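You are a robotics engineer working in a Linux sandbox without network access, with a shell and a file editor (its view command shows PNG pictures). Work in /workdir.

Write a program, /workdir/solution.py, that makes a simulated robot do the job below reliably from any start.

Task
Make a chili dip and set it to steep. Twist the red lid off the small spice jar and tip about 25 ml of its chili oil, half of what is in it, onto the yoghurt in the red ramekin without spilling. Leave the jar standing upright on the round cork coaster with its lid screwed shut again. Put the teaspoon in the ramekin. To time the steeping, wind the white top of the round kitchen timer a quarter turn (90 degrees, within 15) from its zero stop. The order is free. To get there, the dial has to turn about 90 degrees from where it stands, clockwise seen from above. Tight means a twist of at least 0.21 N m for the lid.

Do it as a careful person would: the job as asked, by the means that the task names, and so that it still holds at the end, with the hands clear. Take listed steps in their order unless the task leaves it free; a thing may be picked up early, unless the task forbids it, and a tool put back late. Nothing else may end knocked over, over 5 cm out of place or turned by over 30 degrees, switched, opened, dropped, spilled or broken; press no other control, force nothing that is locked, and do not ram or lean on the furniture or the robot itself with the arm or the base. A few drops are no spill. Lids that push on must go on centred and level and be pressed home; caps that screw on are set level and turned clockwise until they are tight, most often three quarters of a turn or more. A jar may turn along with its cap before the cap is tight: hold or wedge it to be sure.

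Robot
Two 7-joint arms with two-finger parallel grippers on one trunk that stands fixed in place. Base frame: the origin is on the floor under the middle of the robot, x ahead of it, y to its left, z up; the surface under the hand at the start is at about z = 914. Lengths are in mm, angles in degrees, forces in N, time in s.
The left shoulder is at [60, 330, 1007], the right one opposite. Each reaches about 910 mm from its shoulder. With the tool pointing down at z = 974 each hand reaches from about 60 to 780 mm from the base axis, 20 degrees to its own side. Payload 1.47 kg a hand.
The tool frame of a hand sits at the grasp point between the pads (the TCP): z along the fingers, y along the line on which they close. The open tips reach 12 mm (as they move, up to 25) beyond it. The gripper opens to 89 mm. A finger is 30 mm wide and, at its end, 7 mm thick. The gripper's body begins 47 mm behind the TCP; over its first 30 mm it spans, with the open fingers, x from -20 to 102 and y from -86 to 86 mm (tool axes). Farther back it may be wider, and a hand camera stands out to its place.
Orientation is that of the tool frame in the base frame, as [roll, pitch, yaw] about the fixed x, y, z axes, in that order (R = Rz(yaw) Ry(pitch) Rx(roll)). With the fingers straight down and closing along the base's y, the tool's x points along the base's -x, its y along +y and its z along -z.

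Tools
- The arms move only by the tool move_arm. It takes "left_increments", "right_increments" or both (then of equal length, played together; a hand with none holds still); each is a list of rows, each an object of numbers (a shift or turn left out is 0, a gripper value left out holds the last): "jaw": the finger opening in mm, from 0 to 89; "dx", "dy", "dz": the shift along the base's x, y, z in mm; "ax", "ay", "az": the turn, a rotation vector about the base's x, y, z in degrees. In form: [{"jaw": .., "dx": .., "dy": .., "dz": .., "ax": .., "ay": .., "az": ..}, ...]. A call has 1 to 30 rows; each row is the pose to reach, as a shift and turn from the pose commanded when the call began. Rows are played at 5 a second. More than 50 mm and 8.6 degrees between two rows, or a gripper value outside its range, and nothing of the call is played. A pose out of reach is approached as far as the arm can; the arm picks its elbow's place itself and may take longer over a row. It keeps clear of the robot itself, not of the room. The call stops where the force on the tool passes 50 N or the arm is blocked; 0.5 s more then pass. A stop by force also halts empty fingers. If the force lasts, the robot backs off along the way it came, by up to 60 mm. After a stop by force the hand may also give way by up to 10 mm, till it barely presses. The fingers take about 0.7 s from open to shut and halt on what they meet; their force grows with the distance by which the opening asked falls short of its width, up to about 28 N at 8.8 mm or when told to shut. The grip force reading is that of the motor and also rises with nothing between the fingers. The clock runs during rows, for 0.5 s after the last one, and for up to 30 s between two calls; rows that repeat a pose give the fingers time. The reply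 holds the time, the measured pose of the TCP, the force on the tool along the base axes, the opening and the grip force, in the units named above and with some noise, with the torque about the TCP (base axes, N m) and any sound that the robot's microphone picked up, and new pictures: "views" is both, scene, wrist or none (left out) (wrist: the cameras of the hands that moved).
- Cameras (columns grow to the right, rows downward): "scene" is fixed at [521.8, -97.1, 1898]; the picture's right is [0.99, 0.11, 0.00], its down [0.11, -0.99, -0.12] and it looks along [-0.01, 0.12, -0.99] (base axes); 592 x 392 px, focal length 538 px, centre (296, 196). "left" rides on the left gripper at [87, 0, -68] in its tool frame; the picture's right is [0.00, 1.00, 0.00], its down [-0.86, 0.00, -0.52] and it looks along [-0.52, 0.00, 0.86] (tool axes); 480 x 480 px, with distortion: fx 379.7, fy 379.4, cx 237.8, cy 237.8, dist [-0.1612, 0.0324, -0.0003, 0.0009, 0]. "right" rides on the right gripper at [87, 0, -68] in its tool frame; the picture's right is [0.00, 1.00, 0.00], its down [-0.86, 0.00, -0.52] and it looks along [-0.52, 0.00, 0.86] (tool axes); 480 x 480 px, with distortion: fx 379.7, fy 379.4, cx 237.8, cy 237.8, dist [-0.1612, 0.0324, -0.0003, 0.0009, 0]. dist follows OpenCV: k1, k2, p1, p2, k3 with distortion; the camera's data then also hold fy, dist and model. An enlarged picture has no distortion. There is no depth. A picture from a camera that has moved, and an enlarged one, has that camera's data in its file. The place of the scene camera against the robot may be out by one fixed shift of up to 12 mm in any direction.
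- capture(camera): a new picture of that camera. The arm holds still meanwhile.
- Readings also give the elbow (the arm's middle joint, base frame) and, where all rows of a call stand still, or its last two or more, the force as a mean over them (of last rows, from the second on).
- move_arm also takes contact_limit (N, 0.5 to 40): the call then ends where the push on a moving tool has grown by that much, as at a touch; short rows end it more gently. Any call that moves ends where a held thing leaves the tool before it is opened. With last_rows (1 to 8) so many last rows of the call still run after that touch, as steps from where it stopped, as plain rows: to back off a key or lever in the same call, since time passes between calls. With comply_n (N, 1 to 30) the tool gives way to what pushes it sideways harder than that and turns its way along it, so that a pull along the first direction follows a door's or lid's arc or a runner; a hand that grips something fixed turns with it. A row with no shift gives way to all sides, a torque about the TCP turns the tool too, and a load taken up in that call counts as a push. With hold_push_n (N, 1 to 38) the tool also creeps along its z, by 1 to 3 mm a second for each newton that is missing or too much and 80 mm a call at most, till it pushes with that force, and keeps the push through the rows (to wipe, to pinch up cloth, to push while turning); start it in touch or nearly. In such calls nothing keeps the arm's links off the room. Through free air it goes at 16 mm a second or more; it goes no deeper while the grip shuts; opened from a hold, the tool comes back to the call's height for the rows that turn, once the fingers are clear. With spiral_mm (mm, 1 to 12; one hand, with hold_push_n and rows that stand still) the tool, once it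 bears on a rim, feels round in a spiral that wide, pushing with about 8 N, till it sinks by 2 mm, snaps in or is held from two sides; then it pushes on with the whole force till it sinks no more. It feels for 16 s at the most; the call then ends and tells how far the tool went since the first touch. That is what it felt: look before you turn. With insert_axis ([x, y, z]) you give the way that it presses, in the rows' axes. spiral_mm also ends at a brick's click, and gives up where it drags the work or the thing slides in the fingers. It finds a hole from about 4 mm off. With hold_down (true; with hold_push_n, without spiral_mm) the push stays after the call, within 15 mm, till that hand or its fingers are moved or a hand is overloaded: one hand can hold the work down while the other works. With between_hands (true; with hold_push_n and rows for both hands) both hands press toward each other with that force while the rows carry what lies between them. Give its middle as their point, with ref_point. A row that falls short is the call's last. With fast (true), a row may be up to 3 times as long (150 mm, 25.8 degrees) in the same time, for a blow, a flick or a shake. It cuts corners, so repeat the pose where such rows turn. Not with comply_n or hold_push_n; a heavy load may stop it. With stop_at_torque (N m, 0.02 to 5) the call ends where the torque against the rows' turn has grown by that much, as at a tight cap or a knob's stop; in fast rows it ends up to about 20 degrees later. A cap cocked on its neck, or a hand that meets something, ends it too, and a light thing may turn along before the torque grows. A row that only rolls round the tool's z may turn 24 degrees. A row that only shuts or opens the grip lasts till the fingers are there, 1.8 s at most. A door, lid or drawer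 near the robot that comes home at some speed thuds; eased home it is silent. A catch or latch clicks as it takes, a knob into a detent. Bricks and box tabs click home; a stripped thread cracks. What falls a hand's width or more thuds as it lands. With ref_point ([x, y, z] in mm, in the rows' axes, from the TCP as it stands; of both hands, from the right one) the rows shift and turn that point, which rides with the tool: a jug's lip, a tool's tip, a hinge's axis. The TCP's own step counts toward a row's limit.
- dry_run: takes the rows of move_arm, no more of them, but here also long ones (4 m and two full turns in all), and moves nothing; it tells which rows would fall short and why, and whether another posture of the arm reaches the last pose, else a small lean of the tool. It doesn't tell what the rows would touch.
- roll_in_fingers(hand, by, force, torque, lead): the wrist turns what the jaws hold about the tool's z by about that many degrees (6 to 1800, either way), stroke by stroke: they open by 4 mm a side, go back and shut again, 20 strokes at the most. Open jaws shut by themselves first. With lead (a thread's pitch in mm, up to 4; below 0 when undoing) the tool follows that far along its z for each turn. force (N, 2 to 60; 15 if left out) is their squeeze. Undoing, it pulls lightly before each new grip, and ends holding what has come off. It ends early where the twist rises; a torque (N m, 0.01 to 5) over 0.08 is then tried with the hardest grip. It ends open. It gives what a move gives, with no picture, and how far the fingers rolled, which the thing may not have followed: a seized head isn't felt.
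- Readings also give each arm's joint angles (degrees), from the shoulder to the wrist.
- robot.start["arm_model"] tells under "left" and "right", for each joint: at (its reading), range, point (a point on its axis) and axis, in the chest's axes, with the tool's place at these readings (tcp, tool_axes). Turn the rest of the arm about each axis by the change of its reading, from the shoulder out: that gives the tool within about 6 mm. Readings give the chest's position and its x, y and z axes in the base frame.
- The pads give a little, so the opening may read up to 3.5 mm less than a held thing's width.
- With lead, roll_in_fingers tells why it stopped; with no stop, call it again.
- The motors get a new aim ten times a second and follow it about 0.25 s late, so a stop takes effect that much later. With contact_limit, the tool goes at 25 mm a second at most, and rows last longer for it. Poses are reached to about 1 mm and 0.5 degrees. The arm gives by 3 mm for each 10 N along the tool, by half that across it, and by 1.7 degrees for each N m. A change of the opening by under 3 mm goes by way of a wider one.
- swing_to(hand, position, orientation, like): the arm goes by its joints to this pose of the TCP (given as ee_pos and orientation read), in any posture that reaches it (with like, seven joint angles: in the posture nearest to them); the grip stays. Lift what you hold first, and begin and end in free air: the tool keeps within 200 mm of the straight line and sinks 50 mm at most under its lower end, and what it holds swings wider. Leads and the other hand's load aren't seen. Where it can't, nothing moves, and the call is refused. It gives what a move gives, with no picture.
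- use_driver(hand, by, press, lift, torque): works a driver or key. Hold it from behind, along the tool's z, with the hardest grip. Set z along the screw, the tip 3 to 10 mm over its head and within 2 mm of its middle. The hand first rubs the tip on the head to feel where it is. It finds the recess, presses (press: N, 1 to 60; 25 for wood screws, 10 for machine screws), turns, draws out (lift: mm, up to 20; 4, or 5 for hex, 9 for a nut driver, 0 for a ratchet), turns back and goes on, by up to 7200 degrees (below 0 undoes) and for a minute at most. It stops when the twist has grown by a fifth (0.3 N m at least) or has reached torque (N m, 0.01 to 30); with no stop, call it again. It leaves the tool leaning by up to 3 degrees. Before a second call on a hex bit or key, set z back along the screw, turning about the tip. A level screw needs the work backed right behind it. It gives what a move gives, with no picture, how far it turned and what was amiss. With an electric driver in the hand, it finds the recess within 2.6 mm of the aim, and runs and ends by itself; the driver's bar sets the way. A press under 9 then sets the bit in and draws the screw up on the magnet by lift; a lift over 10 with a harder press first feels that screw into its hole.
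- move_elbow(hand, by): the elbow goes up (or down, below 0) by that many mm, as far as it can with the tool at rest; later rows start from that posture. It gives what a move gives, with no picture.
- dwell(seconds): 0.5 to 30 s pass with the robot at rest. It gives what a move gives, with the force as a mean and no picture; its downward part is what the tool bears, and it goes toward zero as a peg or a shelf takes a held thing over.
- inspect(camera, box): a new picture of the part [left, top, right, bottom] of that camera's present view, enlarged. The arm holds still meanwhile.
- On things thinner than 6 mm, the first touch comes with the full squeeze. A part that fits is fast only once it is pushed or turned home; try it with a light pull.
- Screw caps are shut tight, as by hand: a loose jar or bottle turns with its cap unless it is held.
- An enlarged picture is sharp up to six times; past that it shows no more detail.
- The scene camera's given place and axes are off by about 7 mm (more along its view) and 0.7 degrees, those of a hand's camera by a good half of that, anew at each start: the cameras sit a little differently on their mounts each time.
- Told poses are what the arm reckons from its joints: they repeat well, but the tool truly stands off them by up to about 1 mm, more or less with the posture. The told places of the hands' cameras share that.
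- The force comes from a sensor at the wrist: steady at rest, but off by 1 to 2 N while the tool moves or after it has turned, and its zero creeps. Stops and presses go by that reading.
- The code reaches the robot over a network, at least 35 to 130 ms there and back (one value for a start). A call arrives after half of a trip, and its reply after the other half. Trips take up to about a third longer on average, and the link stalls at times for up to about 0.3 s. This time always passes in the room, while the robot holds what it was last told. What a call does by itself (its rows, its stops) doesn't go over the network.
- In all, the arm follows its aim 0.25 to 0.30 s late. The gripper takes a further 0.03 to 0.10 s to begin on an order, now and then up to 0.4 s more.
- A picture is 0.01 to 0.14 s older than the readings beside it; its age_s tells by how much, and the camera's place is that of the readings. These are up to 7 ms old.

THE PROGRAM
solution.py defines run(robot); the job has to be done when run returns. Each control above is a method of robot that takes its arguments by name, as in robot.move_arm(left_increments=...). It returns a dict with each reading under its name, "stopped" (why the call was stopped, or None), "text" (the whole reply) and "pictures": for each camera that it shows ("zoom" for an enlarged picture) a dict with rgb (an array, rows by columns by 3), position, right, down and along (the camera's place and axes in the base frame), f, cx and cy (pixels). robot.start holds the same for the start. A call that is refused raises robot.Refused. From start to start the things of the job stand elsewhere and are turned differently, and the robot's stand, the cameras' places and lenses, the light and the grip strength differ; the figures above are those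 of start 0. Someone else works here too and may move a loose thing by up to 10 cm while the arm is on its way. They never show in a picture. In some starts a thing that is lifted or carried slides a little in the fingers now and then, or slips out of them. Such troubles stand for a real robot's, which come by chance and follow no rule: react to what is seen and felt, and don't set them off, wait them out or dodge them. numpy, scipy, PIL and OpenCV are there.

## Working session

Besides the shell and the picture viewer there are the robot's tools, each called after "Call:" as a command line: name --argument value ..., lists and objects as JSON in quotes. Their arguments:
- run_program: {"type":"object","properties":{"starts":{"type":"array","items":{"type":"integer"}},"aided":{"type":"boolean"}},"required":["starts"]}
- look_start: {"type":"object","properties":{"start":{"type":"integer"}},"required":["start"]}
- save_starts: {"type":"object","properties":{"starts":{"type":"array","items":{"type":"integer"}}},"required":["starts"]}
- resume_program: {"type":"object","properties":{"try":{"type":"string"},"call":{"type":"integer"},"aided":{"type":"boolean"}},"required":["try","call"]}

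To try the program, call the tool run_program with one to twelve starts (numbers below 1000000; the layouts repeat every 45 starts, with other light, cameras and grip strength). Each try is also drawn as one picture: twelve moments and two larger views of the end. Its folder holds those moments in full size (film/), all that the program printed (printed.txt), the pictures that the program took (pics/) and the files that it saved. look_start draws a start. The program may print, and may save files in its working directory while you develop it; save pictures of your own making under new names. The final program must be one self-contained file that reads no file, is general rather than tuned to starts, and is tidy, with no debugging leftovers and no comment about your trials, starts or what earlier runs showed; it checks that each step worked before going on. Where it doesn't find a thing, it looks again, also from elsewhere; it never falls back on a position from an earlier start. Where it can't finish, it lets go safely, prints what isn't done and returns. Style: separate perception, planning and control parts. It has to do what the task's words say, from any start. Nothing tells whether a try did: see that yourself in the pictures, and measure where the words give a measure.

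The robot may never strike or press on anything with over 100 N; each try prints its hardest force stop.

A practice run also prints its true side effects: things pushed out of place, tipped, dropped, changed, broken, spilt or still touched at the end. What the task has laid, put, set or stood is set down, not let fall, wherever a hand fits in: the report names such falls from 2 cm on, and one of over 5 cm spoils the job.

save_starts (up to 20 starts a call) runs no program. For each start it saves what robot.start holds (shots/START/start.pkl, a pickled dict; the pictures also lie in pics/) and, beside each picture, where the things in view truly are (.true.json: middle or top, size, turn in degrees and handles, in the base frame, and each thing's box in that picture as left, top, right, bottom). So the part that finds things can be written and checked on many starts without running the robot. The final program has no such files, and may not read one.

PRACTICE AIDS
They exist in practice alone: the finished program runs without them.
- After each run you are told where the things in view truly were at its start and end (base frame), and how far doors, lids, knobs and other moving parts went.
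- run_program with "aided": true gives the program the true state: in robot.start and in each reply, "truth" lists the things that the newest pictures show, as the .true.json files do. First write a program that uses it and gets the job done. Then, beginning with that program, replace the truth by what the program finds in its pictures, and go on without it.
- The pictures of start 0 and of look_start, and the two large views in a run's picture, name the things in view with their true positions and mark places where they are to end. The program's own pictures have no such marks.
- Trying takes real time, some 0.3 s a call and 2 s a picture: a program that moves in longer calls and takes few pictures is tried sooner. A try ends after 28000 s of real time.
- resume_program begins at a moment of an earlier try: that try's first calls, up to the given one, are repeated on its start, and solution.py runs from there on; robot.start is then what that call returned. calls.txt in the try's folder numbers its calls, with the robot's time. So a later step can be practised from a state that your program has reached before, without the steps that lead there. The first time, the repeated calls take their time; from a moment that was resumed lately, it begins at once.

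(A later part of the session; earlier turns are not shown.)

```bash
cd /workdir/dev && cat > t30.py <<'EOF'
import numpy as np
from scipy import ndimage
rng=np.random.default_rng(0)
g=np.stack(np.meshgrid(np.arange(-15,15.1,.5),np.arange(-15,15.1,.5),indexing='ij'),-1)
ramp=lambda v,a,b:np.clip((v-a)/(b-a),0,1)
def bayes(mode,s0=2.5,pw=2,sm=2):
    def f(taps,p):
        o=(1+(g**2).sum(-1)/s0**2)**-pw
        for q,b in taps:
            e=g-q; r=np.linalg.norm(e,axis=-1)+1e-6
            o=o*(0.02+ramp(e@b/r,-0.2,1.0))*(0.02+ramp(r,0.5,2.0))
        if mode=='mean': return (g*o[...,None]).sum((0,1))/o.sum()
        o=ndimage.gaussian_filter(o,sm); return g.reshape(-1,2)[o.argmax()]
    return f
def fixed(taps,p): return p+[3,2.5,2.5,2,2,1.5][(len(taps)-1)%6]*taps[-1][1]
def sim(f,sig,n=600):
    N=[]
    for _ in range(n):
        t=rng.normal(0,sig,2); p=np.zeros(2); taps=[]; cap=rng.uniform(0.9,2.0); tilt=rng.normal(0,1,2)*rng.uniform(0,1.5)
        for k in range(1,25):
            q=p+rng.normal(0,.45,2); e=t-q; r=np.linalg.norm(e)
            if r<cap*rng.uniform(.7,1.3): break
            half=np.arccos(min(1,0.6/r)); a=np.arctan2(e[1],e[0]); A=a+np.linspace(-half,half,21); D=np.stack([np.cos(A),np.sin(A)],-1)
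            w=np.exp(2*D@(tilt+rng.normal(0,.5,2))); b=w@D; b/=np.linalg.norm(b)
            taps.append((q+rng.normal(0,.3,2),b)); p=f(taps,p)
        N.append(k)
    N=np.array(N); return f"{N.mean():.2f} >6:{(N>6).mean():.3f} >10:{(N>10).mean():.3f}"
for name,f in [('fixed',fixed),('mean',bayes('mean')),('mean3',bayes('mean',2.5,2.5)),('map',bayes('map')),('map3',bayes('map',3,1.5,3))]:
    print(name,[sim(f,s) for s in (1.5,2.5,5)])
EOF
python3 t30.py
```

```text
fixed ['3.73 >6:0.118 >10:0.067', '4.61 >6:0.187 >10:0.082', '6.90 >6:0.375 >10:0.180']
mean ['2.60 >6:0.023 >10:0.002', '3.44 >6:0.070 >10:0.002', '5.21 >6:0.273 >10:0.037']
mean3 ['2.32 >6:0.018 >10:0.000', '3.45 >6:0.070 >10:0.000', '5.82 >6:0.345 >10:0.065']
map ['2.33 >6:0.018 >10:0.000', '3.52 >6:0.082 >10:0.007', '6.14 >6:0.402 >10:0.093']
map3 ['2.35 >6:0.012 >10:0.000', '3.26 >6:0.062 >10:0.002', '5.71 >6:0.338 >10:0.058']
```

```bash
cd /workdir && wc -l src/*.py && cat dev/build.sh dev/ed.py && cat src/p6_task.py
```

```text
  136 src/p0_geometry.py
  184 src/p1_camera.py
  267 src/p2_things.py
  117 src/p3_measure.py
  442 src/p4_plan.py
  197 src/p5_control.py
  782 src/p6_task.py
 2125 total
#!/bin/bash
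cd /workdir; cat src/p*.py > solution.py; [ "$1" = final ] || cat dev/log.py "$@" >> solution.py; python3 -c "import solution"
def sub(path,old,new,count=1):
    path='/workdir/'+path; s=open(path).read(); assert old in s,(path,old); open(path,'w').write(s.replace(old,new) if count==0 else s.replace(old,new,count))
def between(path,start,end,new):
    path='/workdir/'+path; s=open(path).read(); a=s.index(start); b=s.index(end,a+1) if end else len(s); open(path,'w').write(s[:a]+new+s[b:])


# ======================================================================================
# The job: knowing where things are
# ======================================================================================

# Poses of the left hand as (x, y, z, yaw, lean); the right hand mirrors them.
PARKING = (270, 400, 1250, 70, 0)
VIEWPOINTS = ((420, 60, 1230, 20, -5), (470, 170, 1250, 100, -20), (500, 120, 1260, 165, -35),
              (520, 300, 1300, 185, -35), (440, 250, 1240, 250, -10), (350, 330, 1230, 20, 0))
PARKED_JOINTS = (25.0, -39.0, -17.0, 99.0, -13.0, 119.0, -106.0)
STANDING_BY = Pose(np.array([350.0, -520.0, 1210.0]), tool_axes(-75.0, 45.0))
# The room that each thing takes, as columns: place along its x, radius and height.
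BULKS = {JAR: [(0, JAR_RADIUS, JAR_TOP)],
         LYING_JAR: [(along, 28, 2 * JAR_RADIUS) for along in (20, 50, 80)],
         LID: [(0, LID_RADIUS, LID_HEIGHT)],
         RAMEKIN: [(0, RAMEKIN_RADIUS, RAMEKIN_TOP)],
         TIMER: [(0, TIMER_RADIUS, TIMER_TOP)],
         COASTER: [(0, COASTER_RADIUS, COASTER_TOP)],
         SPOON: [(along, 20, 14) for along in (-50, -17, 17, 50)]}


def mirrored(hand, x, y, z, yaw, lean):
    return Pose(np.array([x, y * SIDES[hand], z], float), tool_axes(yaw * SIDES[hand], lean))


def park(arm):
    """Take the hand out of the other's way, with its elbow in the usual place."""
    if arm.name == JAR_HAND and arm.holds("jar", "open jar"):
        arm.travel(STANDING_BY)
    else:
        arm.travel(mirrored(arm.name, *PARKING))
        if not arm.load:
            arm.take_posture(PARKED_JOINTS)


class Counter:
    """Where the things of the job and the clutter stand, kept up to date by looking."""

    def __init__(self, rig):
        self.rig, self.places, self.clutter = rig, {}, np.zeros((0, 4))

    def survey(self):
        """Look over the counter with both hands, and calibrate their cameras on it."""
        arms, views = self.rig.arms, self.tour()
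        mounts = calibrate_mounts(views)
        for arm in arms.values():
            arm.mount = mounts[arm.name]
            arm.tint = counter_tint([view for view in views if view.camera == arm.name])
        views = [view.calibrated(mounts[view.camera], arms[view.camera].tint) for view in views]
        for thing in (COASTER, RAMEKIN, TIMER, SPOON):
            self.note(thing, views)
        if not self.note(JAR, views):
            self.note(LYING_JAR, views)
        clutter = clutter_columns(views)
        for x, y, radius, _ in self.obstacles().columns:
            clutter = clutter[np.linalg.norm(clutter[:, :2] - (x, y), axis=1) > radius + 15.0]
        self.clutter, self.rig.crown = clutter, plant_crown(views)

    def tour(self):
        """Views of the whole counter, from each hand that holds no jar."""
        views = []
        for arm in reversed(self.rig.arms.values()):
            park(arm)
        for arm in self.rig.arms.values():
            if not arm.holds("jar", "open jar"):
                for viewpoint in VIEWPOINTS:
                    arm.travel(mirrored(arm.name, *viewpoint))
                    views.append(arm.look())
                park(arm)
        return views

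    def note(self, thing, views, area=THING_AREA):
        """Find the thing in the views and keep its place."""
        place, coaster = find(thing, views, area), self.places.get(COASTER)
        if (place and coaster and thing.name == "jar"
                and level_distance(place.p, coaster.p) < COASTER_RADIUS):
            place = find(thing, views, area, COUNTER_Z + COASTER_TOP)
        if place:
            self.places[thing] = place
        return place

    def note_near(self, thing, view):
        """Find the thing about its last place; one that is partly hidden counts only there."""
        last, span = self.places[thing], 140.0 if thing.is_round else 200.0
        place = self.note(thing, [view], [(at - span, at + span) for at in last.p[:2]])
        if place:
            return place
        place, agreed = refit(thing, [view], last)
        return last if agreed > 0.5 and place.is_near(last, 5.0, 4.0) else None

    def look_again(self, thing, arm):
        """The thing's place in a new picture, or None; its round neighbours are noted too."""
        view = arm.look()
        for other, place in list(self.places.items()):
            if other is not thing and other.is_round and view.inside(view.project(place.p)):
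                self.note_near(other, view)
        return self.note_near(thing, view)

    def clear_look(self, arm, middle, radius, axes):
        return clear_look(arm.name, middle, radius, axes, arm.opening, arm.load, self.obstacles())

    def look_round(self, thing, arm):
        """Look on all sides of the thing's last place, and forget that if it doesn't show."""
        middle, axes = self.places[thing].p + 20 * UP, arm.aim.R
        for bearing in (0, 120, 240):
            pose = self.clear_look(arm, middle + 60 * heading(bearing), 110.0, axes)
            if arm.can_reach(pose):
                arm.travel(pose)
                if self.look_again(thing, arm):
                    return
        del self.places[thing]

    def search(self, *forms):
        """Which of these forms of a thing is there; the hands look round if none is known."""
        known = [thing for thing in forms if thing in self.places]
        if known:
            return known[0]
        views = self.tour()
        return next((thing for thing in forms if self.note(thing, views)), None)

    def place_of(self, thing):
        if not self.search(thing):
            raise Trouble(f"the {thing.name} was not found")
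        return self.places[thing]

    def obstacles(self, *left_out):
        """All that a hand has to keep clear of."""
        things = [(*place.to_base([along, 0, 0])[:2], radius, place.p[2] + height)
                  for thing, place in self.places.items() if thing not in left_out
                  for along, radius, height in BULKS[thing]]
        return Obstacles(np.vstack([self.clutter, np.reshape(things, (-1, 4))]), self.rig.crown)


# ======================================================================================
# The job: moves that its steps share
# ======================================================================================

class Work:
    def __init__(self, rig, counter):
        self.rig, self.counter = rig, counter

    def choose(self, options):
        """The cheapest of the options that the arm can get to."""
        for option in sorted(options, key=lambda option: option.cost)[:8]:
            arm = self.rig.arms[option.hand]
            if arm.can_reach(option.pose):
                return arm, option
        raise Trouble("no pose within reach was found")

    def approach(self, thing, options_for, looks):
        """Come up to the best pose at a thing by way of the looks, each of which turns that
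        pose into one to look from. Starts over whenever the thing is not where it was.
        Returns the arm and the pose."""
        arm, unseen_at = None, None
        for _ in range(6):
            place = self.counter.place_of(thing)
            chosen, option = self.choose(options_for(place))
            if arm not in (None, chosen):
                park(arm)
            arm, relative = chosen, place.seeing(option.pose)
            for look in looks:
                pose = within_reach(arm.name, look(place, place.carrying(relative)))
                if arm.load or look is looks[0]:
                    arm.travel(pose, None if arm.load else 89.0)
                else:
                    arm.open(option.opening)
                    if arm.feel(pose, 6.0):
                        raise Trouble(f"the {arm.name} hand met something above the {thing.name}")
                seen = self.counter.look_again(thing, arm)
                if not seen and look is looks[0]:
                    self.counter.look_round(thing, arm)
                elif not seen:
                    # Found twice at one place from afar, it is only hidden from here.
                    seen = place if unseen_at and unseen_at.is_near(place, 5.0, 4.0) else None
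                    unseen_at = place
                if not (seen and seen.is_near(place, 12.0, 8.0)):
                    break
                place = seen
            else:
                return arm, place.carrying(relative)
        raise Trouble(f"the {thing.name} could not be approached")

    @staticmethod
    def grasp(arm, pose, name, width):
        """Go the last bit to the pose and shut the fingers on something of that width."""
        if arm.feel(pose, 6.0):
            raise Trouble(f"the {arm.name} hand met something at the {name}")
        arm.shut_on(name, width)

    @staticmethod
    def set_down(arm, goal):
        """Lower the load until it bears on what lies under it, and let go of it there."""
        arm.travel(goal.shifted(25 * UP))
        if not arm.feel(goal.shifted(-12 * UP), 3.0, 1.5) or arm.aim.p[2] > goal.p[2] + 12.0:
            raise Trouble(f"the {arm.load.name} found nothing level to stand on")
        arm.open(arm.opening + 8.0)
        arm.rise(25.0)
        arm.rise(50.0, 15.0)

    def put_aside(self, arm, suits=lambda pose: True):
        """Set the load down on a free part of the counter, in a pose of the hand that suits;
        returns that place."""
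        obstacles = self.counter.obstacles()
        spot = free_spot(obstacles)
        options = resting_options(arm.name, arm.load, spot, obstacles)
        _, option = self.choose([option for option in options if suits(option.pose)])
        self.set_down(arm, option.pose)
        park(arm)
        return Pose(spot, np.eye(3))

    def free_hands(self):
        """Set down what is still held. An open jar that cannot be stood up stays in the hand."""
        for arm in self.rig.arms.values():
            if arm.holds("open jar"):
                park(arm)
        for arm in self.rig.arms.values():
            if arm.load and not arm.holds("open jar"):
                self.put_aside(arm)

    def withdraw(self):
        """Take the empty hands back from whatever they were at."""
        for arm in self.rig.arms.values():
            if not arm.load and arm.aim.p[2] < STATION.p[2] + 110.0:
                arm.open(min(89.0, max(arm.opening + 15.0, 30.0)))
                arm.move(within_reach(arm.name, arm.aim.advanced(-100.0)), 10.0)
            if not arm.load:
                park(arm)


# ======================================================================================
# The job: the jar
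# ======================================================================================

OIL_WANTED, OIL_PER_DEGREE, FIRST_TILT, LAST_TILT = 25.0, 2.2, 81.0, 93.0
THREAD_LEAD, THREAD_TURN, TIGHT_TWIST = 4.0, 285.0, 0.29
LID_RISE, LID_ON_RIM = THREAD_LEAD * THREAD_TURN / 360.0, 9.5
GIVE_PER_NEWTON = 0.35
STATION_GATE = Pose(np.array([400.0, -80.0, 1160.0]), tool_axes(-8.0, 45.0))
LID_REST = Pose(np.array([340.0, 330.0, 1100.0]), tool_axes(250.0))


class JarWork(Work):
    """The jar is opened and shut at a station in the air, where the jar hand holds it."""

    def __init__(self, rig, counter):
        super().__init__(rig, counter)
        self.lid_arm, self.jar_arm = rig.arms[LID_HAND], rig.arms[JAR_HAND]
        self.lid_on, self.tight = True, True
        self.felt_offset = np.zeros(3)
        self.yoghurt_level, self.tilt = None, None

    @property
    def foot(self):
        """The foot of the jar at the station, corrected by what the lid hand has felt."""
        return self.jar_arm.pose.to_base(self.jar_arm.load.pose.p) + self.felt_offset

    # ---------------------------------------------------------------- to and from the station

    def present(self):
        """Bring the jar to the station from wherever it is."""
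        for arm in self.rig.arms.values():
            if arm.holds("lying jar"):
                self.lay_handily(arm)
        if not self.jar_arm.load:
            if not self.lid_on:
                raise Trouble("the open jar is no longer in the hand")
            self.felt_offset = np.zeros(3)
            if self.lid_arm.load or self.counter.search(JAR, LYING_JAR) is JAR:
                self.fetch_standing()
            else:
                self.fetch_lying()
        if not self.jar_arm.aim.is_near(STATION, 10.0, 5.0):
            self.jar_arm.travel(STATION_GATE)
            self.jar_arm.move(STATION, 8.0)
        self.jar_arm.check_grip(HELD_JAR)

    def fetch_standing(self):
        arm, counter = self.lid_arm, self.counter
        if not arm.load:
            _, grip = self.approach(JAR, lambda jar: lid_options(jar.p, counter.obstacles(JAR)),
                                    above(75, 28))
            self.grasp(arm, grip, "jar's lid", 2 * LID_RADIUS)
            arm.hold("jar", counter.places.pop(JAR))
        lean = -Pose(arm.aim.p, arm.load.resting).swing[1]
        arm.travel(lid_grip(STATION.carrying(JAR_IN_FINGERS).p, HANDOVER_YAW, lean))
        arm.settle()
        self.jar_arm.travel(STATION_GATE, 89.0)
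        self.jar_arm.move(STATION.advanced(-70.0), 25.0)
        self.grasp(self.jar_arm, STATION, "jar", 2 * JAR_RADIUS - 1.0)
        self.jar_arm.hold("jar", STATION.carrying(JAR_IN_FINGERS), FINGERS_DOWN)
        arm.open(60.0)

    def lift_lying(self, name, **choice):
        counter = self.counter
        arm, grip = self.approach(
            LYING_JAR, lambda jar: lying_jar_options(jar, counter.obstacles(LYING_JAR), **choice),
            above(130, 90))
        self.grasp(arm, grip, "jar", 2 * JAR_RADIUS - 1.0)
        arm.hold(name, counter.places.pop(LYING_JAR).carrying(JAR_WHEN_LYING))
        return arm

    def fetch_lying(self):
        """A jar that lies awkwardly for the jar hand is first laid down another way."""
        counter = self.counter
        option, = lying_jar_options(counter.place_of(LYING_JAR), counter.obstacles(LYING_JAR))
        if option.cost > 100.0 or np.linalg.norm(option.pose.swing) > 1.2:
            self.lay_handily(self.lift_lying("lying jar", hands=SIDES, flips=(0.0, 180.0)))
        self.lift_lying("jar")

    def lay_handily(self, arm):
        """Lay the jar down with its lid pointing to the right."""
        self.put_aside(arm, lambda pose: pose.carrying(arm.load.pose).R[1, 2] < -0.7)
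< truncated lines 329-462 >
..._LID)
        for shift in (3.0, 2.5, 2.5, 2.0, 2.0, 1.5):
            bearing, offset = self.press_lid(yaw), self.lid_offset()
            if offset[2] < rim - LID_ON_RIM / 2:
                self.felt_offset += offset / 2
                self.lid_on, self.jar_arm.load.name, arm.load = True, "jar", None
                return
            rim = max(rim, offset[2])
            arm.rise(12.0)
            self.felt_offset += shift * bearing
        raise Trouble("the lid did not go over the jar's neck")

    def twist(self):
        """The torque with which the lid hand turns clockwise."""
        self.rig.wait(0.7)
        return -self.lid_arm.torque @ self.lid_arm.aim.R[:, 2]

    def tighten_lid(self):
        """Turn the lid, stroke by stroke, until it takes the full twist; returns the angle."""
        arm, turned = self.lid_arm, 0.0
        for _ in range(3):
            self.grip_lid_squarely(HANDOVER_YAW + 90.0)
            winding = arm.winding
            stopped = arm.play(spiral(arm.aim, 145.0, THREAD_LEAD, 5.0), stop_at_torque=0.2)
            for _ in range(8 if stopped else 0):
                if self.twist() > TIGHT_TWIST:
                    return turned + winding - arm.winding
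                arm.follow(spiral(arm.aim, 4.0, THREAD_LEAD, 2.0))
            turned += winding - arm.winding
        raise Trouble("the lid did not get tight")

    # ---------------------------------------------------------------- the oil

    def read_level(self):
        place = self.counter.places[RAMEKIN]
        view = self.jar_arm.look_closely(place.p + 35 * UP, 62.0)
        seen = self.counter.note_near(RAMEKIN, view)
        if not seen or level_distance(seen.p, place.p) > 8.0:
            raise Trouble("the ramekin is not where it was")
        return fill_height(view, seen)

    def tip(self, yaw, tilt):
        """Tip the jar slowly to that tilt, let the oil run, and come back. The ramekin is
        hidden behind the jar meanwhile, unless it has been moved."""
        arm, ramekin, watching = self.jar_arm, self.counter.places[RAMEKIN], self.jar_arm.aim
        tipping = [pour_pose(ramekin, yaw, angle, arm.load.pose)
                   for angle in np.linspace(66.0, tilt, 20)]
        arm.move(tipping[0], 8.0)
        try:
            seen = self.counter.note(RAMEKIN, [arm.look()])
            if seen and level_distance(seen.p, ramekin.p) > 12.0:
                raise Trouble("the ramekin is not under the jar")
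            arm.follow(tipping)
            self.rig.wait(7.0)
            self.tilt = tilt
            arm.follow(tipping[::-2])
            self.rig.wait(1.0)
        finally:
            arm.move(tipping[0], 4.0)
            arm.move(watching, 8.0)

    # ---------------------------------------------------------------- the steps

    def open(self):
        for thing in (RAMEKIN, COASTER):
            self.counter.place_of(thing)
        self.present()
        self.take_lid_off()

    def pour(self):
        """Tip the jar a little farther each time, until the level has risen far enough."""
        arm, counter = self.jar_arm, self.counter
        if not arm.holds("open jar"):
            raise Trouble("there is no open jar to pour from")
        self.lid_arm.travel(LID_REST)
        if arm.aim.is_near(STATION, 10.0, 5.0):
            arm.move(STATION_GATE, 8.0)
        _, pose = self.approach(
            RAMEKIN, lambda ramekin: pour_options(ramekin, arm.load, counter.obstacles(RAMEKIN)),
            above(0))
        if self.tilt is None:
            self.yoghurt_level = self.read_level()
            self.tip(pose.yaw, FIRST_TILT)
        while True:
            missing = OIL_WANTED - OIL_PER_MM * (self.read_level() - self.yoghurt_level)
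            if missing < 2.5:
                return
            if self.tilt >= LAST_TILT:
                raise Trouble("too little oil shows in the ramekin")
            self.tip(pose.yaw, min(LAST_TILT, self.tilt + min(5.0, missing / OIL_PER_DEGREE)))

    def shut(self):
        """Screw the lid on. One that went on badly before is first taken off again."""
        arm = self.lid_arm
        if self.tight:
            return
        if not (self.lid_on or arm.holds("lid")):
            self.fetch_lid()
        self.present()
        if self.lid_on:
            self.take_lid_off()
        self.seat_lid()
        arm.follow(spiral(arm.aim, 190.0, axis_point=self.foot), hold_push_n=5.0,
                   stop_at_torque=0.3)
        if self.tighten_lid() < 30.0:
            raise Trouble("the lid is tight too soon to sit level")
        self.tight = True

    def stand_on_coaster(self):
        arm, counter = self.lid_arm, self.counter
        if not arm.holds("jar"):
            self.hand_back()
        _, goal = self.approach(
            COASTER,
            lambda coaster: resting_options(arm.name, arm.load, coaster.p + COASTER_TOP * UP,
                                            counter.obstacles(COASTER)),
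            [lambda coaster, pose: counter.clear_look(arm, coaster.p, 60.0, pose.R)] + above(25))
        self.set_down(arm, goal)
        counter.places[JAR] = Pose(counter.places[COASTER].p + COASTER_TOP * UP, np.eye(3))
        arm.open(89.0)
        if self.lid_on and not counter.look_again(JAR, arm):
            counter.look_round(JAR, arm)
        park(arm)
        if (counter.search(JAR, LYING_JAR) is not JAR
                or level_distance(counter.places[JAR].p, counter.place_of(COASTER).p) > 22.0):
            raise Trouble("the jar does not stand on the coaster")


# ======================================================================================
# The job: the teaspoon
# ======================================================================================

class SpoonWork(Work):
    def __init__(self, rig, counter):
        super().__init__(rig, counter)
        self.cornered = False

    def pick_up(self):
        """Pinch the spoon with the fingertips just clear of the counter."""
        counter = self.counter
        arm, grip = self.approach(
            SPOON,
            lambda spoon: spoon_options(spoon, counter.obstacles(SPOON), self.rig.free_hands,
                                        self.cornered),
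            above(130, 40))
        width = spoon_width(counter.places[SPOON].to_local(grip.p)[0])
        touched = arm.feel(grip.shifted(12 * UP), 4.0) or arm.feel(grip.shifted(-5 * UP), 3.0, 1.0)
        self.cornered = touched and arm.aim.p[2] > grip.p[2] + 5.0
        if self.cornered or not touched:
            raise Trouble("the fingertips did not find the counter beside the teaspoon")
        arm.move(arm.aim.shifted((0.6 + fingertip(width) - fingertip(arm.opening)) * UP))
        arm.shut_on("teaspoon", width, 6.0)
        arm.hold("teaspoon", counter.places.pop(SPOON))
        return arm

    def is_in_ramekin(self, arm):
        """Whether the handle shows over the rim, and no spoon lies on the counter there."""
        counter = self.counter
        for winding in (80.0, 120.0, 45.0):
            middle = counter.place_of(RAMEKIN).p + RAMEKIN_TOP * UP
            axes = tool_axes(yaw_for(arm.name, middle, winding))
            arm.travel(counter.clear_look(arm, middle, 100.0, axes), 89.0)
            view = arm.look()
            ramekin = counter.note_near(RAMEKIN, view) or counter.places[RAMEKIN]
            if counter.note(SPOON, [view]):
                return False
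            if handle_over_rim(view, ramekin):
                return True
        return False

    def lower_into_ramekin(self, arm):
        counter = self.counter
        _, goal = self.approach(
            RAMEKIN,
            lambda ramekin: spoon_rest_options(arm.name, arm.winding, ramekin, arm.load,
                                               counter.obstacles(RAMEKIN)),
            [lambda ramekin, pose: counter.clear_look(arm, ramekin.p + 40 * UP, 55.0,
                                                      tool_axes(pose.yaw))] + above(50))
        arm.feel(goal.shifted(-5 * UP), 1.5, 2.0)
        arm.open(20.0)
        arm.move(arm.aim.advanced(-35.0), 8.0)
        arm.open(89.0)

    def put_in_ramekin(self):
        """A spoon that is neither in a hand nor on the counter is looked for in the ramekin."""
        holders = [arm for arm in self.rig.arms.values() if arm.holds("teaspoon")]
        if holders or self.counter.search(SPOON):
            arm = holders[0] if holders else self.pick_up()
            if not is_handy(arm.load.pose):
                self.put_aside(arm)
                arm = self.pick_up()
            self.lower_into_ramekin(arm)
        else:
            arm = self.rig.free_arm_near(self.counter.place_of(RAMEKIN).p)
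        done = self.is_in_ramekin(arm)
        park(arm)
        if not done:
            raise Trouble("the teaspoon is not in the ramekin")


# ======================================================================================
# The job: the timer
# ======================================================================================

DIAL_WANTED, DIAL_TOLERANCE, DIAL_SLACK = 93.0, 7.0, 3.0


class TimerWork(Work):
    """A timer under a plant's leaves is slid out to be wound, and slid back afterwards."""

    def __init__(self, rig, counter):
        super().__init__(rig, counter)
        self.dial, self.home = 0.0, None

    def carry(self, arm, goal):
        """Take the timer by its dial just clear of the counter to the goal, and let go."""
        start, places = arm.aim, self.counter.places
        arm.shut_on("dial", 2 * TIMER_RADIUS)
        arm.hold("timer", places[TIMER])
        try:
            arm.move(start.shifted(SLIDING_LIFT * UP), 3.0)
            arm.feel(goal.shifted(SLIDING_LIFT * UP), 5.0, 10.0)
        finally:
            arm.feel(Pose(at_height(arm.aim.p, goal.p[2] - 5.0), goal.R), 3.0, 1.5)
            places[TIMER] = places[TIMER].shifted(at_height(arm.aim.p - start.p, 0.0))
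            arm.open(SLIDING_OPENING)

    def slide_to(self, spot, pauses=()):
        """The fingers open at each pause on the way, so that a leaf caught in them gets free."""
        counter = self.counter
        arm, grip = self.approach(
            TIMER,
            lambda timer: sliding_options(timer, spot, counter.obstacles(TIMER),
                                          self.rig.free_hands),
            behind(110, 35))
        way = spot - counter.places[TIMER].p
        if arm.feel(grip, 6.0):
            raise Trouble(f"the {arm.name} hand met something at the dial")
        for stage in [pause * unit(way) for pause in pauses if pause < np.linalg.norm(way)] + [way]:
            self.carry(arm, grip.shifted(stage))
        arm.move(within_reach(arm.name, arm.aim.advanced(-110.0)), 10.0)
        seen = counter.look_again(TIMER, arm)
        park(arm)
        if not seen or level_distance(seen.p, spot) > 18.0:
            raise Trouble("the timer is not where it was to be slid")

    def read_dial(self, arm):
        """Look round the timer for its index mark, and read the dial there."""
        timer = self.counter.place_of(TIMER)
        for pose in dial_looks(arm.name, timer, self.rig.crown):
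            if not arm.can_reach(pose):
                continue
            arm.travel(pose, 89.0)
            view = arm.look_closely(timer.p + DIAL_FOOT * UP, 55.0)
            seen = self.counter.note(TIMER, [view])
            mark = index_mark(view, seen) if seen else None
            if mark is not None:
                return dial_reading(view, seen, mark, self.dial)
        print("The dial could not be read; its turn is reckoned from the wrist's.")
        return self.dial

    def turn_dial(self, angle):
        """Turn the top while pressing down on it, so that the base stays where it is."""
        counter = self.counter
        arm, grip = self.approach(
            TIMER,
            lambda timer: dial_options(timer, counter.obstacles(TIMER), self.rig.free_hands, angle),
            above(95, 28))
        self.grasp(arm, grip, "dial", 2 * TIMER_RADIUS)
        arm.play([arm.aim] * 10, hold_push_n=12.0)
        yaw = arm.aim.yaw
        arm.play(spiral(arm.aim, angle, step=4.0), hold_push_n=12.0, stop_at_torque=0.5)
        self.dial += wrap(yaw - arm.aim.yaw)
        arm.move(arm.aim.shifted(3 * UP))
        arm.open(89.0)
        arm.rise(35.0)
        return arm

    def wind(self):
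        timer = self.counter.place_of(TIMER)
        if leaves_round(timer.p, 86.0, self.rig.crown) > 30.0:
            self.home = self.home or timer
            self.slide_to(open_spot(timer, self.counter.obstacles(TIMER)), (20.0, 45.0, 70.0))
        if abs(DIAL_WANTED - self.dial) > DIAL_TOLERANCE:
            angle = DIAL_WANTED - self.dial
            arm = self.turn_dial(angle + math.copysign(DIAL_SLACK, angle))
        else:
            arm = self.rig.free_arm_near(timer.p)
        self.dial = self.read_dial(arm)
        park(arm)
        if abs(DIAL_WANTED - self.dial) > DIAL_TOLERANCE:
            raise Trouble(f"the dial stands at {self.dial:.0f} degrees")

    def put_back(self):
        """It stops a little short of its old place, to which the tips of the leaves hang down."""
        if self.home:
            away = unit(at_height(self.home.p - self.rig.crown.middle, 0.0))
            self.slide_to(self.home.p + 27.0 * away)


# ======================================================================================
# The job as a whole
# ======================================================================================

def attempt(work, step, tries=4):
    """Try a step until it succeeds; each step goes on from wherever it broke off."""
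    for count in range(tries + 1):
        try:
            if count > 0:
                work.withdraw()
            if count < tries:
                step()
                return True
        except (Trouble, work.rig.robot.Refused) as trouble:
            print(f"Trouble: {trouble}")
    return False


def run(robot):
    rig = Rig(robot)
    counter = Counter(rig)
    jar, spoon, timer = (kind(rig, counter) for kind in (JarWork, SpoonWork, TimerWork))
    if not attempt(jar, counter.survey):
        print("Not done: anything, because the counter could not be looked over")
        return
    steps = [("opening the jar", jar, jar.open),
             ("pouring the oil", jar, jar.pour),
             ("screwing the lid on", jar, jar.shut),
             ("standing the jar on the coaster", jar, jar.stand_on_coaster),
             ("letting go of the jar and its lid", jar, jar.free_hands),
             ("putting the teaspoon in the ramekin", spoon, spoon.put_in_ramekin),
             ("letting go of the teaspoon", spoon, spoon.free_hands),
             ("winding the timer", timer, timer.wind),
             ("putting the timer back", timer, timer.put_back)]
    undone = [name for name, work, step in steps if not attempt(work, step)]
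    print("Not done: " + "; ".join(undone) if undone else "The chili dip is steeping.")
```

```bash
cd /workdir && sed -n 325,470p src/p6_task.py
```

```text
        depth, width = (0.0, 2 * LID_RADIUS) if self.tight else (24.0, 2 * JAR_RADIUS - 1.0)
        arm.swing_round(lid_grip(self.foot, HANDOVER_YAW, -best.pose.swing[1]))
        self.grasp(arm, arm.aim.shifted(-depth * UP), "jar", width)
        arm.hold("jar", Pose(self.foot, np.eye(3)))
        self.jar_arm.open(89.0)
        self.jar_arm.move(STATION.advanced(-70.0))
        self.jar_arm.move(STATION_GATE, 25.0)
        park(self.jar_arm)

    # ---------------------------------------------------------------- the lid

    def reach_for_lid(self):
        """Bring the open lid hand round the lid."""
        arm, grip = self.lid_arm, lid_grip(self.foot, HANDOVER_YAW)
        if np.linalg.norm(arm.aim.to_base(PAD_TIPS) - self.foot - LID_MIDDLE * UP) < 15.0:
            arm.open(58.0)
            return
        arm.travel(grip.shifted(45 * UP), 70.0)
        if arm.feel(grip, 6.0):
            raise Trouble("the lid hand met something at the lid")

    def grip_lid_squarely(self, yaw):
        """Grip the lid from that side and give way to the force along the closing line, so
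        that the wrist comes onto the lid's axis."""
        arm = self.lid_arm
        self.reach_for_lid()
        arm.swing_round(lid_grip(self.foot, yaw))
        arm.settle()
        before = arm.steady_force()
        arm.shut_on("lid", 2 * LID_RADIUS)
        for _ in range(4):
            push = (arm.steady_force() - before) @ arm.aim.R[:, 1]
            if abs(push) < 1.0:
                break
            arm.move(arm.aim.shifted(GIVE_PER_NEWTON * push * arm.aim.R[:, 1]))
        self.felt_offset += at_height(arm.aim.p - self.foot, 0.0)

    def take_lid_off(self):
        arm = self.lid_arm
        self.grip_lid_squarely(HANDOVER_YAW)
        for _ in range(3):
            self.grip_lid_squarely(HANDOVER_YAW - 90.0)
            self.tight = False
            arm.follow(spiral(arm.aim, -THREAD_TURN, THREAD_LEAD))
            seat = arm.aim
            if not arm.feel(seat.shifted(25 * UP), 7.0, 2.5):
                arm.hold("lid", Pose(self.foot + (25.0 + LID_RISE) * UP, np.eye(3)))
                self.lid_on, self.jar_arm.load.name = False, "open jar"
                return
            arm.move(seat)
        raise Trouble("the lid did not come off")

    def pick_up_lid(self, options_for):
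        """Grip the lid where it lies; returns whether its open side is up."""
        arm, counter = self.lid_arm, self.counter
        _, grip = self.approach(
            LID, lambda lid: options_for(lid.p - LID_FOOT * UP, counter.obstacles(LID)),
            above(90, 30))
        hollow = is_hollow(arm.look(), counter.places[LID])
        self.grasp(arm, grip, "lid", 2 * LID_RADIUS)
        arm.hold("lid", counter.places.pop(LID).shifted(-LID_FOOT * UP))
        return hollow

    def swing_lid(self, yaw):
        """Give the held lid a quarter turn and set it down; returns its place as a jar's foot."""
        arm, middle = self.lid_arm, self.lid_arm.load.pose.to_base(LID_MIDDLE * UP)
        place = at_height(arm.aim.to_base(middle), COUNTER_Z + 35.0)
        swing = [Pose.placing(middle, place, pose.R) for pose in lid_swing(place, yaw)]
        arm.move(swing[0], 8.0)
        arm.follow(swing)
        arm.feel(arm.aim.shifted(-30 * UP), 2.5, 1.5)
        arm.open(50.0)
        return at_height(place, COUNTER_Z + LID_RADIUS - LID_MIDDLE)

    def turn_lid_over(self):
        """Two quarter turns, between which the lid stands on its edge inside the fingers."""
        arm = self.lid_arm
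        self.pick_up_lid(swing_options)
        yaw = arm.aim.yaw
        foot = self.swing_lid(yaw)
        arm.follow(lid_swing(foot, yaw)[::-1])
        arm.shut_on("lid", 2 * LID_RADIUS)
        arm.hold("lid", Pose(foot, np.eye(3)))
        self.counter.places[LID] = Pose(at_height(self.swing_lid(yaw), COUNTER_Z), np.eye(3))
        arm.rise(40.0)
        park(arm)

    def fetch_lid(self):
        """Pick up a lid that has been lost. One that can't be taken top up and straight from
        above is first brought to a free spot."""
        arm = self.lid_arm
        park(self.jar_arm)
        for _ in range(3):
            hollow = self.pick_up_lid(lid_options)
            if not hollow and np.linalg.norm(arm.aim.swing) < 2.0:
                arm.travel(LID_REST)
                return
            self.counter.places[LID] = self.put_aside(arm)
            if hollow:
                self.turn_lid_over()
        raise Trouble("the lid could not be picked up top up")

    def lid_offset(self):
        """How far the held lid seems to be from where its thread begins."""
        arm = self.lid_arm
        return arm.pose.to_base(arm.load.pose.p) - self.foot - LID_RISE * UP

    def press_lid(self, yaw):
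        """Lower the lid toward the neck and press on it; returns the side on which it bears."""
        arm = self.lid_arm
        seat = Pose.placing(arm.load.pose.p, self.foot + LID_RISE * UP, tool_axes(yaw))
        arm.move(seat.shifted(22 * UP))
        arm.settle()
        unloaded = arm.torque
        arm.feel(seat, 4.0, 1.5)
        arm.play([arm.aim] * 12, hold_push_n=6.0)
        return heading(yaw_of(np.cross(UP, arm.torque - unloaded)))

    def seat_lid(self):
        """Put the lid over the neck. While it bears on the rim, try farther to that side."""
        arm, yaw, rim = self.lid_arm, HANDOVER_YAW - 90.0 + THREAD_TURN, LID_ON_RIM
        arm.travel(lid_grip(self.foot + 100 * UP, yaw))
        arm.check_grip(HELD_LID)
        for shift in (3.0, 2.5, 2.5, 2.0, 2.0, 1.5):
            bearing, offset = self.press_lid(yaw), self.lid_offset()
            if offset[2] < rim - LID_ON_RIM / 2:
                self.felt_offset += offset / 2
                self.lid_on, self.jar_arm.load.name, arm.load = True, "jar", None
                return
            rim = max(rim, offset[2])
            arm.rise(12.0)
            self.felt_offset += shift * bearing
        raise Trouble("the lid did not go over the jar's neck")

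    def twist(self):
        """The torque with which the lid hand turns clockwise."""
        self.rig.wait(0.7)
        return -self.lid_arm.torque @ self.lid_arm.aim.R[:, 2]

    def tighten_lid(self):
        """Turn the lid, stroke by stroke, until it takes the full twist; returns the angle."""
        arm, turned = self.lid_arm, 0.0
        for _ in range(3):
            self.grip_lid_squarely(HANDOVER_YAW + 90.0)
            winding = arm.winding
            stopped = arm.play(spiral(arm.aim, 145.0, THREAD_LEAD, 5.0), stop_at_torque=0.2)
```

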